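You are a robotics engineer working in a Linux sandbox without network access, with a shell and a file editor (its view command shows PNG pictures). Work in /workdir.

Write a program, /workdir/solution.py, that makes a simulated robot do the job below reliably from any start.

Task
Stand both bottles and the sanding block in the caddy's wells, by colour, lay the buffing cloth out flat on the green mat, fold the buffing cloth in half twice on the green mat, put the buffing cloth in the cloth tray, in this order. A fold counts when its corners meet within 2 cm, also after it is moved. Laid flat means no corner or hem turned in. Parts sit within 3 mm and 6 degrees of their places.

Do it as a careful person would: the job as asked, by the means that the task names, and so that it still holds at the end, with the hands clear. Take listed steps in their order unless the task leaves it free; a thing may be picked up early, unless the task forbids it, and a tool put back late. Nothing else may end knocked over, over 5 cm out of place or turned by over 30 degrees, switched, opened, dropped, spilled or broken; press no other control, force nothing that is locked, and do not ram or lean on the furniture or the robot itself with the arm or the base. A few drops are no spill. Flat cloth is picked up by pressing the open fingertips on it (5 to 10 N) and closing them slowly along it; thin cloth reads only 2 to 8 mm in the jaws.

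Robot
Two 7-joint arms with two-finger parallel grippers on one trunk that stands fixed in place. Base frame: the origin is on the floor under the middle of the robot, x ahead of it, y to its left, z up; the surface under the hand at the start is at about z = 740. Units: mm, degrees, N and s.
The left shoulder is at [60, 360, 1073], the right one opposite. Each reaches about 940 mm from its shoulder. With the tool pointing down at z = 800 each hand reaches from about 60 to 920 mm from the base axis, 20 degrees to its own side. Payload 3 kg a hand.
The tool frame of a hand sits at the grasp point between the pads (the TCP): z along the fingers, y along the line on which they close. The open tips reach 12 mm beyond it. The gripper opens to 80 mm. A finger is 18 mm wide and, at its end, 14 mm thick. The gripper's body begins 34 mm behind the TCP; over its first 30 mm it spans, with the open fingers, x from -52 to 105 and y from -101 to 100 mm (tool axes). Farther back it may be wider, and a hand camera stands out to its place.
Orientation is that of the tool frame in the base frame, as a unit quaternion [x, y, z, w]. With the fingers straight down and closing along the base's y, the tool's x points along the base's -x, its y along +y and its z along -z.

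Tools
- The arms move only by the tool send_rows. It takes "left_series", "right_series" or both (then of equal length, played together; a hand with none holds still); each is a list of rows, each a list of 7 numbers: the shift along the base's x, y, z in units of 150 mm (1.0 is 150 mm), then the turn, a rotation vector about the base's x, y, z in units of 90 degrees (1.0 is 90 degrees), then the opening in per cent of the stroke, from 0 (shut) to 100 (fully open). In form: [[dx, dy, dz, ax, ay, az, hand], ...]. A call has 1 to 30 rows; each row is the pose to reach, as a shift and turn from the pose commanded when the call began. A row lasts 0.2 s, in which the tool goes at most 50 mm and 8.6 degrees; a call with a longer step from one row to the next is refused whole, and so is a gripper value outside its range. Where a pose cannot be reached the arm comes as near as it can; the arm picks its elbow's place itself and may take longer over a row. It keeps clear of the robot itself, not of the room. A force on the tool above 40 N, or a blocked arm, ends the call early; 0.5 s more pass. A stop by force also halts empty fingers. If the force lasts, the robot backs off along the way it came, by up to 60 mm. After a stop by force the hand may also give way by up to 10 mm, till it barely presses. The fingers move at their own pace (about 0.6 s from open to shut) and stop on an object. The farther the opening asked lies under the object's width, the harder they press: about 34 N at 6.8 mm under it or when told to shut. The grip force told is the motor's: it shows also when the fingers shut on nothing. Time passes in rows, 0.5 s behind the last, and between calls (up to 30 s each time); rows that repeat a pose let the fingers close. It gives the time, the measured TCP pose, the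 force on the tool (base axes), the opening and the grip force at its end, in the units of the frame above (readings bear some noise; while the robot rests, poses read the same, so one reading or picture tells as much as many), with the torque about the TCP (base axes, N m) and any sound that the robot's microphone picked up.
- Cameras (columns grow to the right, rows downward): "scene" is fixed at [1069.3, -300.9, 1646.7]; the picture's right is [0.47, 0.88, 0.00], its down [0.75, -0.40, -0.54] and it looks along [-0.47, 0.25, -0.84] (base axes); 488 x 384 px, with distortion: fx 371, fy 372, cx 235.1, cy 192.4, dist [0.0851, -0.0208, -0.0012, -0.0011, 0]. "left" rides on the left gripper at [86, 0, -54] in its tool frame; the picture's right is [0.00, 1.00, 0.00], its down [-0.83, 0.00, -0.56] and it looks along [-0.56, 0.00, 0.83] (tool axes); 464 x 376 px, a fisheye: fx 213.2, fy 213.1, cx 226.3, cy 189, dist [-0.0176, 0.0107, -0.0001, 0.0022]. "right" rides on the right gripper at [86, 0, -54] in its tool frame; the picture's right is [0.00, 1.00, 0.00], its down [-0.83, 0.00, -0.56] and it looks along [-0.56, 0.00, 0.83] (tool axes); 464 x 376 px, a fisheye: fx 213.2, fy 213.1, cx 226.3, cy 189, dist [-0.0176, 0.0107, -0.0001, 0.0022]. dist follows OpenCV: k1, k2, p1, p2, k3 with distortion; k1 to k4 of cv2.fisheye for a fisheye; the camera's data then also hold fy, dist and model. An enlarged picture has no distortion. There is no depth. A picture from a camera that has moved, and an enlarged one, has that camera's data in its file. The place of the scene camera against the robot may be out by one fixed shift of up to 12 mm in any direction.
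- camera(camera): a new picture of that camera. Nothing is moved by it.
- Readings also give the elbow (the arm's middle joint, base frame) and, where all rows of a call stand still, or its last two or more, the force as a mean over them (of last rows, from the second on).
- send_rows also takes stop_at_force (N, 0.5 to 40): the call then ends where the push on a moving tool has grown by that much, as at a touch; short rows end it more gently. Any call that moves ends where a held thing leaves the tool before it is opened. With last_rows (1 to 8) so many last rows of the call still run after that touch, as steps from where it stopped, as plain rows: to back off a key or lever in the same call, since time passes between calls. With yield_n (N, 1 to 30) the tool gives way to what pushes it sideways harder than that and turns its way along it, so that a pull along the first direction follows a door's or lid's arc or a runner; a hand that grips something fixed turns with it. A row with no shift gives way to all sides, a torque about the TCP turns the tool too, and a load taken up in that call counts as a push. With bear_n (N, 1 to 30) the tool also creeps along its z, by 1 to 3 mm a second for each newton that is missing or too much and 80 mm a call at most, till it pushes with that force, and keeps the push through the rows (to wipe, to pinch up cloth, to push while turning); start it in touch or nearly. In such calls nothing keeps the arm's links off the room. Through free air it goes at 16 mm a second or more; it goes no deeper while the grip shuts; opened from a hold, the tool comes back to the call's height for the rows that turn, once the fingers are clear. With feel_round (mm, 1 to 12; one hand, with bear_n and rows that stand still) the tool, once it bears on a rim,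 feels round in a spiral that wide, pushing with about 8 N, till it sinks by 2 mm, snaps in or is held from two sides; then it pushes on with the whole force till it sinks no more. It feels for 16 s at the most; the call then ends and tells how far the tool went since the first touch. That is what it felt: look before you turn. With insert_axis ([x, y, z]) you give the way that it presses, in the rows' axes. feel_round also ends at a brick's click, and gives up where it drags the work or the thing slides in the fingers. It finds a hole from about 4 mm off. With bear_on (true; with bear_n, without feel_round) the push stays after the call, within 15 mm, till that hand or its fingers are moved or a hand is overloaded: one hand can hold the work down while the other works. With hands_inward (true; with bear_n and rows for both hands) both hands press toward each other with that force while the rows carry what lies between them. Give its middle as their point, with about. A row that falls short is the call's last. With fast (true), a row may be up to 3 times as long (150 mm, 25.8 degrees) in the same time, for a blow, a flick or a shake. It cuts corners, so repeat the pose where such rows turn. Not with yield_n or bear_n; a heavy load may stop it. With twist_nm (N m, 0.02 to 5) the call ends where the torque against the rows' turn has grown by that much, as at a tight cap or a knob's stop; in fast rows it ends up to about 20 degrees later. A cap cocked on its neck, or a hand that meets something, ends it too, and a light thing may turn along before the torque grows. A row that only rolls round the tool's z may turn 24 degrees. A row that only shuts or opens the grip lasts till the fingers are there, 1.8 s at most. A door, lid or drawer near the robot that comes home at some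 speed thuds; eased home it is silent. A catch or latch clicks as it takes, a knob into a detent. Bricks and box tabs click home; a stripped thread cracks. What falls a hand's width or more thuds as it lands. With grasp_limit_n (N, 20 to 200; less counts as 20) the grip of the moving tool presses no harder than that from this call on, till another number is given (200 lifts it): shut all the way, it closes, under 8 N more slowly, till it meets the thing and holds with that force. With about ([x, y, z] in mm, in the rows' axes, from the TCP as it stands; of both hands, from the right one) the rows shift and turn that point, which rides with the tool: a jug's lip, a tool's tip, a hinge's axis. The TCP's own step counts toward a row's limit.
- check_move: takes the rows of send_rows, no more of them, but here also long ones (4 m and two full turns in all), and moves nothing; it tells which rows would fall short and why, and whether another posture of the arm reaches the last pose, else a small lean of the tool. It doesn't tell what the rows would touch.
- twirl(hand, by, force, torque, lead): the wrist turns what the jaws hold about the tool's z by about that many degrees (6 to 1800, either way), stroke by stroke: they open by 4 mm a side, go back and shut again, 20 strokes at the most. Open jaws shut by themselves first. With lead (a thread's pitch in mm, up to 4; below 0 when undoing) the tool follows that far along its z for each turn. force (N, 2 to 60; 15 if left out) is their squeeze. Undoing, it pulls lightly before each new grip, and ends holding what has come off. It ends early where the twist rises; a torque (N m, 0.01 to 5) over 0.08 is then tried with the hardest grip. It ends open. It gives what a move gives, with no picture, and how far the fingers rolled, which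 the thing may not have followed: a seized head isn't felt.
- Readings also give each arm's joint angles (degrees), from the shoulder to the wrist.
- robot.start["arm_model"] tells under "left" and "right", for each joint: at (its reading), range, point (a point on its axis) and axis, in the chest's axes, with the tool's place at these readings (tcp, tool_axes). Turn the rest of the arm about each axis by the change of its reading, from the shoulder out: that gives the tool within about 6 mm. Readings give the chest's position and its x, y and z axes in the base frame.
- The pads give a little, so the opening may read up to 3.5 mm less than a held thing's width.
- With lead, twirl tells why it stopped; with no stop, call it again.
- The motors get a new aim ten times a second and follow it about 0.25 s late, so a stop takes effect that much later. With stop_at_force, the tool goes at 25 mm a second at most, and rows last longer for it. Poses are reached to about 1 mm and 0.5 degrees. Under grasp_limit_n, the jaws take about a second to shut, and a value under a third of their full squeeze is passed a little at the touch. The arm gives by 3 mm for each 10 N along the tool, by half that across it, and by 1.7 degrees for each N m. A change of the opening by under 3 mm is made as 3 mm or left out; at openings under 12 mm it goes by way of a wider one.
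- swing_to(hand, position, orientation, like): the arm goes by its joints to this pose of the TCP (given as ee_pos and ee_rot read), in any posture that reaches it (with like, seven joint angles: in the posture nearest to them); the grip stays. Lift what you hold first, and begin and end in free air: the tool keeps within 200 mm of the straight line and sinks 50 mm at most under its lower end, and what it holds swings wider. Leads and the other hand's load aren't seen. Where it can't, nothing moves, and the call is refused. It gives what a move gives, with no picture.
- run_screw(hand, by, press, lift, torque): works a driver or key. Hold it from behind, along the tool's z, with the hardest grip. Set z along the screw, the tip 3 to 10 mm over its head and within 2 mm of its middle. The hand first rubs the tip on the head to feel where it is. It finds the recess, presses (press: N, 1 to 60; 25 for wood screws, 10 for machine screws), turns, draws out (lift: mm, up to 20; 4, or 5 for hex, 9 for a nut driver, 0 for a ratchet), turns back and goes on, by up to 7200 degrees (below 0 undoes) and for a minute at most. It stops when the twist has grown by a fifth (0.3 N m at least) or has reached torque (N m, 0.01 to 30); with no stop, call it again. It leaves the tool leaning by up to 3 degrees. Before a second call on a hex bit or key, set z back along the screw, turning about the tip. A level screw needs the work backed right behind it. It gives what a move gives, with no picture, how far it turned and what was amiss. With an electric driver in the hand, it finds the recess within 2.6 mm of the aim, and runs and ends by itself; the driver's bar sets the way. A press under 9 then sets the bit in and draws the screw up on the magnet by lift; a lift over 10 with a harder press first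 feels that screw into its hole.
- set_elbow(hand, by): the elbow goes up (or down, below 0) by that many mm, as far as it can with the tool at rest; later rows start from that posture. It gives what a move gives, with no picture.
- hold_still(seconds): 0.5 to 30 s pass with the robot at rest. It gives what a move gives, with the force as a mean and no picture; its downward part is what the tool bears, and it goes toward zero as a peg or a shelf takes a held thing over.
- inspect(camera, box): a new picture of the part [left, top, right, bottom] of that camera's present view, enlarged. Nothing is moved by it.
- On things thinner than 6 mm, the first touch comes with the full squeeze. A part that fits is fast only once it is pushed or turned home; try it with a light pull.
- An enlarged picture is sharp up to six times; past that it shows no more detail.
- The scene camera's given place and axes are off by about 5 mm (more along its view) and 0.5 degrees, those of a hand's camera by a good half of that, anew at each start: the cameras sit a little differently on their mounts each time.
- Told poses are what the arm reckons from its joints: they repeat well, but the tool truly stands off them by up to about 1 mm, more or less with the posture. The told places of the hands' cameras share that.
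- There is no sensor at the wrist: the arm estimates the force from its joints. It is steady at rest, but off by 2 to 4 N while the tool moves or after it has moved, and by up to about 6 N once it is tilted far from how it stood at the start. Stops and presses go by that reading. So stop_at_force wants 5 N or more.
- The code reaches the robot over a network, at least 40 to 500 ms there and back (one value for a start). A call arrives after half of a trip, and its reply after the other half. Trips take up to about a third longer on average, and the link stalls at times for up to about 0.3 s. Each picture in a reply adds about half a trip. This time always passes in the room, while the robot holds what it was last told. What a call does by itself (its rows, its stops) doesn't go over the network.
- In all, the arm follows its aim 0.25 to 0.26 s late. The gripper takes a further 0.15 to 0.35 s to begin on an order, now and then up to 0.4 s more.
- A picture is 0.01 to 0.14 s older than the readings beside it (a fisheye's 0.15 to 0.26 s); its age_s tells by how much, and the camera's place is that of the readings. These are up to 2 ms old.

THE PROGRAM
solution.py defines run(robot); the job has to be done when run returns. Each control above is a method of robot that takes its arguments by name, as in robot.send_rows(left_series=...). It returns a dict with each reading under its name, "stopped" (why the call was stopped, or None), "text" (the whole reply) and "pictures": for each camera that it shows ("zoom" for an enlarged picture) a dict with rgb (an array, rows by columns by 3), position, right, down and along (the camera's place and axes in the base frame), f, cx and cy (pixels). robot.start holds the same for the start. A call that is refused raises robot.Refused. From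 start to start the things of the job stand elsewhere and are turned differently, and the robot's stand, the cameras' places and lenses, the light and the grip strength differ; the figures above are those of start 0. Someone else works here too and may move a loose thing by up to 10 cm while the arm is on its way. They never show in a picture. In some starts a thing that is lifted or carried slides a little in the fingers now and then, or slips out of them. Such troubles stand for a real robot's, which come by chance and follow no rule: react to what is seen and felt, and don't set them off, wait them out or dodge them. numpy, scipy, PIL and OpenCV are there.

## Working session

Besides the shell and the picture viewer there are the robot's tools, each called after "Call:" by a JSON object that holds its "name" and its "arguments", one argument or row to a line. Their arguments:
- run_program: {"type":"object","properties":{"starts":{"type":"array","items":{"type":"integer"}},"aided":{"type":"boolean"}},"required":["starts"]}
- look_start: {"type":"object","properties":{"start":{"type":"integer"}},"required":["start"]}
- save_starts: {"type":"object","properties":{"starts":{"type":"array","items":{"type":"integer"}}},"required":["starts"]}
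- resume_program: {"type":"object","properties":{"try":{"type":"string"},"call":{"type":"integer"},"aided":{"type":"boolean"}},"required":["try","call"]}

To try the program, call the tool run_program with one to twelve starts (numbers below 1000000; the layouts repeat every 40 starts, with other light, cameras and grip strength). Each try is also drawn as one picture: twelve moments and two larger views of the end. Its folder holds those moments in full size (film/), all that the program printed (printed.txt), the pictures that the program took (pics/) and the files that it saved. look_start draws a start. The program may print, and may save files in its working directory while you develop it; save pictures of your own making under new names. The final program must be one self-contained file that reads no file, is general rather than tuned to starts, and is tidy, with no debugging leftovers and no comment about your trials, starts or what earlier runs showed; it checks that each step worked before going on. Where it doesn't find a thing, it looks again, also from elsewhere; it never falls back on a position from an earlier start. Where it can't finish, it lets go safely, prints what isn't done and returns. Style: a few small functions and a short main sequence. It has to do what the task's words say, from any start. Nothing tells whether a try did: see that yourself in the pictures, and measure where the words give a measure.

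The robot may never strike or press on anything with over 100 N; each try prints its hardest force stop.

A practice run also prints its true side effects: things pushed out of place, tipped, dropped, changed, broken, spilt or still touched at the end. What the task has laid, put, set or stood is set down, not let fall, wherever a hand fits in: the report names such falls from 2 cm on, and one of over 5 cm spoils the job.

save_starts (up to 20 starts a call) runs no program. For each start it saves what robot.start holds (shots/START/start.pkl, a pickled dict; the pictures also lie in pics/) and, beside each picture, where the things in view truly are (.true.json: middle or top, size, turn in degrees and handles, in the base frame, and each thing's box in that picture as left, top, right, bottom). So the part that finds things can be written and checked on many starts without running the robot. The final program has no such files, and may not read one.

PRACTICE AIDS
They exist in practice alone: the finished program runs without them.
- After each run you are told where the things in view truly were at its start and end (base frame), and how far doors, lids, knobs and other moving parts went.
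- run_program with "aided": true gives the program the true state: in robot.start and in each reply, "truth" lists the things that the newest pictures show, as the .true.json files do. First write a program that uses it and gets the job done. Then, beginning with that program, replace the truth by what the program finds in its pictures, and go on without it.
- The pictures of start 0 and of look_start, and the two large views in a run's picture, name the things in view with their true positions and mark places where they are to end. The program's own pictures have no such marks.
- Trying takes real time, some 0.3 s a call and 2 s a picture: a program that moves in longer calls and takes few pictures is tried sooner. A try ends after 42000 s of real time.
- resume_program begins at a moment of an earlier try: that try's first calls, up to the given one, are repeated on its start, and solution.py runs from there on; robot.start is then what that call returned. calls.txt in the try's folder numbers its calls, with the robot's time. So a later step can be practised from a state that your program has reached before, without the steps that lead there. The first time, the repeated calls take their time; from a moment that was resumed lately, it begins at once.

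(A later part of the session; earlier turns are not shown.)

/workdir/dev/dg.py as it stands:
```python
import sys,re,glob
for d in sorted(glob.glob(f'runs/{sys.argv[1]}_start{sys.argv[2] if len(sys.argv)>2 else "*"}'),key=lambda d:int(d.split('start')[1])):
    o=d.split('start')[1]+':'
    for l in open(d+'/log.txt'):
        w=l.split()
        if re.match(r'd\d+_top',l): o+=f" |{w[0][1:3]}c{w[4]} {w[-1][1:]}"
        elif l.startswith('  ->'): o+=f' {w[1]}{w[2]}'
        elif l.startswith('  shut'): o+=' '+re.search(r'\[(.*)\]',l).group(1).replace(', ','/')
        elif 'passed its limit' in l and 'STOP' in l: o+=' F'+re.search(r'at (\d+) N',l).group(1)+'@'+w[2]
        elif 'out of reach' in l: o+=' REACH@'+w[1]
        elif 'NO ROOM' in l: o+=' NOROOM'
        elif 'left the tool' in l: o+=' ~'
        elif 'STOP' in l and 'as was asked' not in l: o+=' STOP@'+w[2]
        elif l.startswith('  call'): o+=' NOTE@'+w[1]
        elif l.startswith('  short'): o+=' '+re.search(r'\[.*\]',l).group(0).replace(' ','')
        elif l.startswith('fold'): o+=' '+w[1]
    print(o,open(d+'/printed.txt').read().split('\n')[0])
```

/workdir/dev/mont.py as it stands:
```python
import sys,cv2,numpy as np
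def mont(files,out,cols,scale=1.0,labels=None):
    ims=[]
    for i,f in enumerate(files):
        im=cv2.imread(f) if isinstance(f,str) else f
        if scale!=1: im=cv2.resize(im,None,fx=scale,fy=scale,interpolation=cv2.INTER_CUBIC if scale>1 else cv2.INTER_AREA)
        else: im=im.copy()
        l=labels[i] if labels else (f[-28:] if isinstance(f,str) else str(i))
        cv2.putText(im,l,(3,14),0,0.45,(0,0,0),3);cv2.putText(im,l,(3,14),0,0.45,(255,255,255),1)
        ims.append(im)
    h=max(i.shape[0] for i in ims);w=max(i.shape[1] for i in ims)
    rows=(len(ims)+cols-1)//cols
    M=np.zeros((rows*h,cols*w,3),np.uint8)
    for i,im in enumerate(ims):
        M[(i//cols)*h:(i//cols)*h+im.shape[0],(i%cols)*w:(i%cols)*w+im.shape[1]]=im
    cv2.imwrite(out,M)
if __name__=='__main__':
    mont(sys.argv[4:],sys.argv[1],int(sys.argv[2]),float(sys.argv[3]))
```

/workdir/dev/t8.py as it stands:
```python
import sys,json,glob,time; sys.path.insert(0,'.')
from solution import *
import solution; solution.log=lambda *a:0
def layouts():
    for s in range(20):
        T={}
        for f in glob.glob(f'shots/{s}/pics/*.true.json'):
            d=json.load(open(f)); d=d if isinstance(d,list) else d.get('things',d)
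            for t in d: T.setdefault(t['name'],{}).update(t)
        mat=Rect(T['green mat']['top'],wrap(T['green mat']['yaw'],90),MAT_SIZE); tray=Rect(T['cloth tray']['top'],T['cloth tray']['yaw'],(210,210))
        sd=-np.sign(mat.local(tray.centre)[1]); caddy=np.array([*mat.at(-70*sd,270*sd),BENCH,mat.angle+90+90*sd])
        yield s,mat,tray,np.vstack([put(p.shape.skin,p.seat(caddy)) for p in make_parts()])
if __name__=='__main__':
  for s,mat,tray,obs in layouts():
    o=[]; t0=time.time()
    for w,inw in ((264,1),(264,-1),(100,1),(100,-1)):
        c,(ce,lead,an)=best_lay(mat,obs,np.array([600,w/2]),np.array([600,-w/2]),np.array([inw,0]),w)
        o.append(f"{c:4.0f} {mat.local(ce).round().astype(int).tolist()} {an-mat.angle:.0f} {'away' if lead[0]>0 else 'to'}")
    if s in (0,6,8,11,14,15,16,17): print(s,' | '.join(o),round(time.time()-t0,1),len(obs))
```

Call:
{"name": "run_program", "arguments": {
  "starts": [0,5,6,7,8,9,17],
  "aided": true
}}

```text
start 0: the program ran to its end; ended at 178 s after 70 calls; force stops 1, the hardest at 45 N; side effects: none; picture: runs/080_start0/film.png
truly, at the start (base frame, mm): polish bottle middle [852.0, -316.0, 790.0], turned -155.0 degrees; sealant bottle middle [525.0, -319.0, 786.0], turned 58.0 degrees; sanding block middle [676.0, -437.0, 763.0], turned -91.0 degrees; buffing cloth middle [568.0, 45.0, 763.0], its own corners [[608.0, -19.0, 743.0], [663.0, 52.0, 767.0], [519.0, 28.0, 743.0], [504.0, -41.0, 753.0]], 22% lying open; green mat top [609.0, -15.0, 742.0], turned 90.0 degrees; cloth tray top [691.0, 353.0, 744.0], turned 73.0 degrees; polishing caddy middle [680.0, -285.0, 754.0], turned -180.0 degrees; red plug middle [583.0, -530.0, 746.0], turned 90.0 degrees; right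 lamp cluster middle [485.0, -601.0, 804.0], turned 90.0 degrees; red plug middle [583.0, -580.0, 746.0], turned 90.0 degrees; red test lead middle [702.0, -555.0, 742.0]; cloth tray middle [691.0, 353.0, 752.0], turned 73.0 degrees; blue plug middle [583.0, -630.0, 746.0], turned 90.0 degrees; blue plug middle [583.0, -680.0, 746.0], turned 90.0 degrees
truly, at the end (base frame, mm): polish bottle middle [852.0, -316.0, 790.0], turned -155.0 degrees; sealant bottle middle [525.0, -319.0, 786.0], turned 58.0 degrees; sanding block middle [676.0, -437.0, 763.0], turned -91.0 degrees; buffing cloth middle [600.0, -11.0, 744.0], its own corners [[747.0, -152.0, 745.0], [454.0, -157.0, 743.0], [454.0, 139.0, 743.0], [747.0, 123.0, 744.0]], 96% lying open; green mat top [609.0, -15.0, 742.0], turned 90.0 degrees; cloth tray top [691.0, 353.0, 744.0], turned 73.0 degrees
flat

start 5: the program ran to its end; ended at 389 s after 145 calls; force stops 0; side effects: none; picture: runs/080_start5/film.png
truly, at the start (base frame, mm): polish bottle middle [763.0, -383.0, 790.0], turned -50.0 degrees; sealant bottle middle [537.0, -292.0, 786.0], turned -34.0 degrees; sanding block middle [659.0, -336.0, 763.0], turned -30.0 degrees; buffing cloth middle [646.0, 117.0, 762.0], its own corners [[696.0, 48.0, 743.0], [738.0, 115.0, 757.0], [568.0, 120.0, 743.0], [608.0, 59.0, 754.0]], 24% lying open; green mat top [686.0, 50.0, 742.0], turned 86.0 degrees; cloth tray top [773.0, 383.0, 744.0], turned 80.0 degrees; right lamp cluster middle [518.0, -525.0, 804.0], turned 86.0 degrees; red plug middle [621.0, -462.0, 746.0], turned 86.0 degrees; cloth tray middle [773.0, 383.0, 752.0], turned 80.0 degrees; polishing caddy middle [736.0, -225.0, 754.0], turned 176.0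 degrees; red plug middle [617.0, -512.0, 746.0], turned 86.0 degrees
truly, at the end (base frame, mm): polish bottle middle [763.0, -383.0, 790.0], turned -50.0 degrees; sealant bottle middle [537.0, -292.0, 786.0], turned -34.0 degrees; sanding block middle [659.0, -336.0, 763.0], turned -30.0 degrees; buffing cloth middle [609.0, 8.0, 750.0], its own corners [[470.0, -99.0, 741.0], [612.0, 40.0, 743.0], [790.0, 83.0, 743.0], [624.0, -156.0, 755.0]], 63% lying open; green mat top [686.0, 50.0, 742.0], turned 86.0 degrees; cloth tray top [773.0, 383.0, 744.0], turned 80.0 degrees; polishing caddy middle [736.0, -225.0, 754.0], turned 176.0 degrees; cloth tray middle [773.0, 383.0, 752.0], turned 80.0 degrees
the cloth does not lie flat

start 6: the program ran to its end; ended at 430 s after 148 calls; force stops 0; side effects: none; picture: runs/080_start6/film.png
truly, at the start (base frame, mm): polish bottle middle [523.0, 111.0, 790.0], turned 143.0 degrees; sealant bottle middle [874.0, 12.0, 786.0], turned 113.0 degrees; sanding block middle [604.0, 213.0, 763.0], turned -174.0 degrees; buffing cloth middle [796.0, -281.0, 759.0], its own corners [[747.0, -244.0, 743.0], [695.0, -300.0, 768.0], [840.0, -295.0, 743.0], [838.0, -186.0, 743.0]], 27% lying open; green mat top [748.0, -235.0, 742.0], turned -104.0 degrees; cloth tray top [692.0, -598.0, 744.0], turned -119.0 degrees; polishing caddy middle [744.0, 44.0, 754.0], turned -14.0 degrees; red test lead middle [787.0, 311.0, 742.0]; red plug middle [897.0, 259.0, 746.0], turned -104.0 degrees
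truly, at the end (base frame, mm): polish bottle middle [523.0, 111.0, 790.0], turned 143.0 degrees; sealant bottle middle [874.0, 12.0, 786.0], turned 113.0 degrees; sanding block middle [604.0, 213.0, 763.0], turned -174.0 degrees; buffing cloth middle [544.0, -201.0, 752.0], its own corners [[646.0, -386.0, 753.0], [604.0, -165.0, 746.0], [376.0, -75.0, 743.0], [582.0, -164.0, 752.0]], 43% lying open; green mat top [748.0, -235.0, 742.0], turned -104.0 degrees; cloth tray top [692.0, -598.0, 744.0], turned -119.0 degrees; cloth tray middle [692.0, -598.0, 752.0], turned -119.0 degrees; polishing caddy middle [744.0, 44.0, 754.0], turned -14.0 degrees
the cloth does not lie flat

start 7: the program ran to its end; ended at 364 s after 139 calls; force stops 0; side effects: none; picture: runs/080_start7/film.png
truly, at the start (base frame, mm): polish bottle middle [906.0, -379.0, 790.0], turned 58.0 degrees; sealant bottle middle [674.0, -315.0, 786.0], turned 119.0 degrees; sanding block middle [645.0, -244.0, 763.0], turned -7.0 degrees; buffing cloth middle [686.0, 74.0, 761.0], its own corners [[751.0, 57.0, 743.0], [772.0, 139.0, 759.0], [653.0, 61.0, 759.0], [629.0, -25.0, 752.0]], 23% lying open; green mat top [705.0, 66.0, 742.0], turned 96.0 degrees; cloth tray top [700.0, 440.0, 744.0], turned 76.0 degrees; wiring chart middle [498.0, -750.0, 930.0], turned 96.0 degrees; cloth tray middle [700.0, 440.0, 752.0], turned 76.0 degrees; right lamp cluster middle [640.0, -529.0, 804.0], turned 96.0 degrees; breakout box middle [653.0, -734.0, 786.0], turned 96.0 degrees
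truly, at the end (base frame, mm): polish bottle middle [906.0, -379.0, 790.0], turned 58.0 degrees; sealant bottle middle [674.0, -315.0, 786.0], turned 119.0 degrees; sanding block middle [645.0, -244.0, 763.0], turned -7.0 degrees; buffing cloth middle [695.0, 43.0, 744.0], its own corners [[811.0, 212.0, 744.0], [524.0, 156.0, 750.0], [577.0, -125.0, 743.0], [854.0, -57.0, 745.0]], 96% lying open; green mat top [705.0, 66.0, 742.0], turned 96.0 degrees; cloth tray top [700.0, 440.0, 744.0], turned 76.0 degrees; polishing caddy middle [802.0, -195.0, 754.0], turned -174.0 degrees; cloth tray middle [700.0, 440.0, 752.0], turned 76.0 degrees; red plug middle [730.0, -449.0, 746.0], turned 96.0 degrees
the cloth does not lie flat

start 8: the program ran to its end; ended at 366 s after 136 calls; force stops 0; side effects: none; picture: runs/080_start8/film.png
truly, at the start (base frame, mm): polish bottle middle [382.0, 305.0, 790.0], turned 10.0 degrees; sealant bottle middle [747.0, 486.0, 786.0], turned 31.0 degrees; sanding block middle [571.0, 453.0, 763.0], turned -23.0 degrees; buffing cloth middle [795.0, 211.0, 761.0], its own corners [[737.0, 230.0, 743.0], [708.0, 159.0, 754.0], [852.0, 227.0, 746.0], [837.0, 322.0, 754.0]], 24% lying open; green mat top [728.0, 127.0, 742.0], turned -80.0 degrees; cloth tray top [667.0, -244.0, 744.0], turned -74.0 degrees; polishing caddy middle [614.0, 381.0, 754.0], turned 10.0 degrees; red test lead middle [548.0, 644.0, 742.0]; red plug middle [670.0, 639.0, 746.0], turned -80.0 degrees
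truly, at the end (base frame, mm): polish bottle middle [382.0, 305.0, 790.0], turned 10.0 degrees; sealant bottle middle [747.0, 486.0, 786.0], turned 31.0 degrees; sanding block middle [571.0, 453.0, 763.0], turned -23.0 degrees; buffing cloth middle [780.0, 67.0, 751.0], its own corners [[609.0, 111.0, 759.0], [784.0, 20.0, 747.0], [947.0, -2.0, 744.0], [713.0, 158.0, 754.0]], 41% lying open; green mat top [728.0, 127.0, 742.0], turned -80.0 degrees; cloth tray top [667.0, -244.0, 744.0], turned -74.0 degrees; cloth tray middle [667.0, -244.0, 752.0], turned -74.0 degrees
the cloth does not lie flat

start 9: the program ran to its end; ended at 413 s after 150 calls; force stops 0; side effects: none; picture: runs/080_start9/film.png
truly, at the start (base frame, mm): polish bottle middle [442.0, 392.0, 790.0], turned 20.0 degrees; sealant bottle middle [742.0, 475.0, 786.0], turned -79.0 degrees; sanding block middle [531.0, 466.0, 763.0], turned 99.0 degrees; buffing cloth middle [697.0, 166.0, 764.0], its own corners [[642.0, 178.0, 743.0], [634.0, 95.0, 753.0], [737.0, 210.0, 743.0], [690.0, 285.0, 751.0]], 21% lying open; green mat top [695.0, 104.0, 742.0], turned -82.0 degrees; cloth tray top [690.0, -249.0, 744.0], turned -79.0 degrees; blue test lead middle [515.0, 725.0, 742.0]; red test lead middle [529.0, 626.0, 742.0]; cloth tray middle [690.0, -249.0, 752.0], turned -79.0 degrees; blue plug middle [629.0, 766.0, 746.0], turned -82.0 degrees; green plug middle [622.0, 816.0, 746.0], turned -82.0 degrees; blue plug middle [636.0, 717.0, 746.0], turned -82.0 degrees
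truly, at the end (base frame, mm): polish bottle middle [442.0, 392.0, 790.0], turned 20.0 degrees; sealant bottle middle [742.0, 475.0, 786.0], turned -79.0 degrees; sanding block middle [531.0, 466.0, 763.0], turned 99.0 degrees; buffing cloth middle [743.0, 154.0, 753.0], its own corners [[629.0, 4.0, 751.0], [679.0, 161.0, 743.0], [864.0, 292.0, 742.0], [695.0, 160.0, 752.0]], 37% lying open; green mat top [695.0, 104.0, 742.0], turned -82.0 degrees; cloth tray top [690.0, -249.0, 744.0], turned -79.0 degrees; polishing caddy middle [587.0, 362.0, 754.0], turned 8.0 degrees; cloth tray middle [690.0, -249.0, 752.0], turned -79.0 degrees; red plug middle [650.0, 618.0, 746.0], turned -82.0 degrees
the cloth does not lie flat

start 17: the program ran to its end; ended at 326 s after 133 calls; force stops 0; side effects: none; picture: runs/080_start17/film.png
truly, at the start (base frame, mm): polish bottle middle [415.0, 230.0, 790.0], turned 165.0 degrees; sealant bottle middle [756.0, 223.0, 786.0], turned -2.0 degrees; sanding block middle [703.0, 303.0, 763.0], turned -20.0 degrees; buffing cloth middle [708.0, -158.0, 763.0], its own corners [[641.0, -127.0, 743.0], [624.0, -213.0, 756.0], [750.0, -129.0, 743.0], [723.0, -56.0, 744.0]], 23% lying open; green mat top [688.0, -132.0, 742.0], turned -95.0 degrees; cloth tray top [635.0, -473.0, 744.0], turned -107.0 degrees; cloth tray middle [635.0, -473.0, 752.0], turned -107.0 degrees; polishing caddy middle [640.0, 143.0, 754.0], turned -5.0 degrees; red test lead middle [641.0, 414.0, 742.0]; red plug middle [757.0, 379.0, 746.0], turned -95.0 degrees; red plug middle [761.0, 429.0, 746.0], turned -95.0 degrees; blue test lead middle [648.0, 513.0, 742.0]; right lamp cluster middle [860.0, 441.0, 804.0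], turned -95.0 degrees
truly, at the end (base frame, mm): polish bottle middle [415.0, 230.0, 790.0], turned 165.0 degrees; sealant bottle middle [756.0, 223.0, 786.0], turned -2.0 degrees; sanding block middle [703.0, 303.0, 763.0], turned -20.0 degrees; buffing cloth middle [663.0, -112.0, 751.0], its own corners [[651.0, 17.0, 761.0], [495.0, -178.0, 743.0], [678.0, -134.0, 743.0], [797.0, -6.0, 744.0]], 57% lying open; green mat top [688.0, -132.0, 742.0], turned -95.0 degrees; cloth tray top [635.0, -473.0, 744.0], turned -107.0 degrees; polishing caddy middle [640.0, 143.0, 754.0], turned -5.0 degrees; cloth tray middle [635.0, -473.0, 752.0], turned -107.0 degrees; red plug middle [757.0, 379.0, 746.0], turned -95.0 degrees
the cloth does not lie flat
```

```bash
cd /workdir; python3 dev/dg.py 080; rm dev/m1.png; ROWS=1 COLS=9 SC=0.38 python3 dev/t12.py runs/080_start{0,5,6,7,8,9,17}
```

```text
0: |01c21 .22 tip. 1.9 |02c35 .49 slant265w83 F45@43 2.3/1.7 |03c52 .55 SQUARE111w191 2.5/2.5 |04c70 .96 flat
5: |01c24 .24 tip. 4.3 |02c36 .36 tip. ~ 3.5 |03c48 .54 tip. 0.5 |04c58 .54 tip. 3.8 |05c70 .37 tip. 11.6 |06c82 .41 tip. 2.7 |07c95 .38 slant264w142 2.7/3.5 |08c114 .61 slant242w145 0.0/3.2 |09c131 .61 slant295w97 ~ 2.7/10.5 the cloth does not lie flat
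6: |01c21 .27 tip. 3.6 |02c33 .39 tip. 2.6 |03c48 .45 tip. 2.4 |04c61 .6 tip. 2.4 |05c75 .65 slant229w172 ~ 10.6/2.4 |06c93 .91 SQUARE72w191 2.4/2.4 |07c111 .95 tip. 2.4 |08c126 .5 tip. 1.7 |09c138 .46 tip. 2.9 the cloth does not lie flat
7: |01c24 .23 tip. 10.2 |02c36 .43 slant157w168 REACH@39 REACH@40 |03c43 .43 tip. 2.8 |04c56 .49 tip. 3.1 |05c70 .4 slant296w75 4.0/2.8 |06c88 .53 SQUARE259w190 REACH@92 |07c95 .53 tip. 4.3 |08c107 .47 slant241w88 1.9/2.5 |09c125 .56 SQUARE173w195 2.5/2.8 the cloth does not lie flat
8: |01c23 .24 tip. 2.0 REACH@31 |02c35 .44 tip. 1.8 |03c49 .43 slant282w93 2.0/2.2 |04c66 .57 SQUARE197w190 2.3/2.0 |05c83 .62 turn102w205 REACH@86 |06c89 .62 tip. ~ 2.3 |07c101 .39 slant267w202 ~ 2.2/2.3 |08c120 .8 SQUARE172w197 REACH@123 |09c126 .8 tip. 2.6 REACH@134 the cloth does not lie flat
9: |01c24 .21 tip. 2.0 |02c36 .56 slant175w137 2.3/2.3 |03c55 .7 slant232w178 2.0/2.3 |04c73 .0 tip. 2.3 |05c85 .74 slant226w133 10.8/2.3 |06c104 .8 SQUARE193w191 2.3/2.3 |07c121 .95 tip. ~ 2.2 |08c135 .45 tip. 3.0 |09c147 .37 slant233w217 REACH@150 the cloth does not lie flat
17: |01c21 .23 tip. 3.5 |02c33 .34 tip. 3.2 |03c45 .39 slant264w76 2.9/10.4 |04c61 .47 slant296w117 8.3/2.6 |05c80 .72 SQUARE27w206 NOROOM |06c88 .72 tip. ~ 3.0 |07c100 .48 tip. 2.6 |08c112 .56 slant227w83 2.9/2.6 |09c130 .57 slant216w245 NOROOM the cloth does not lie flat
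```

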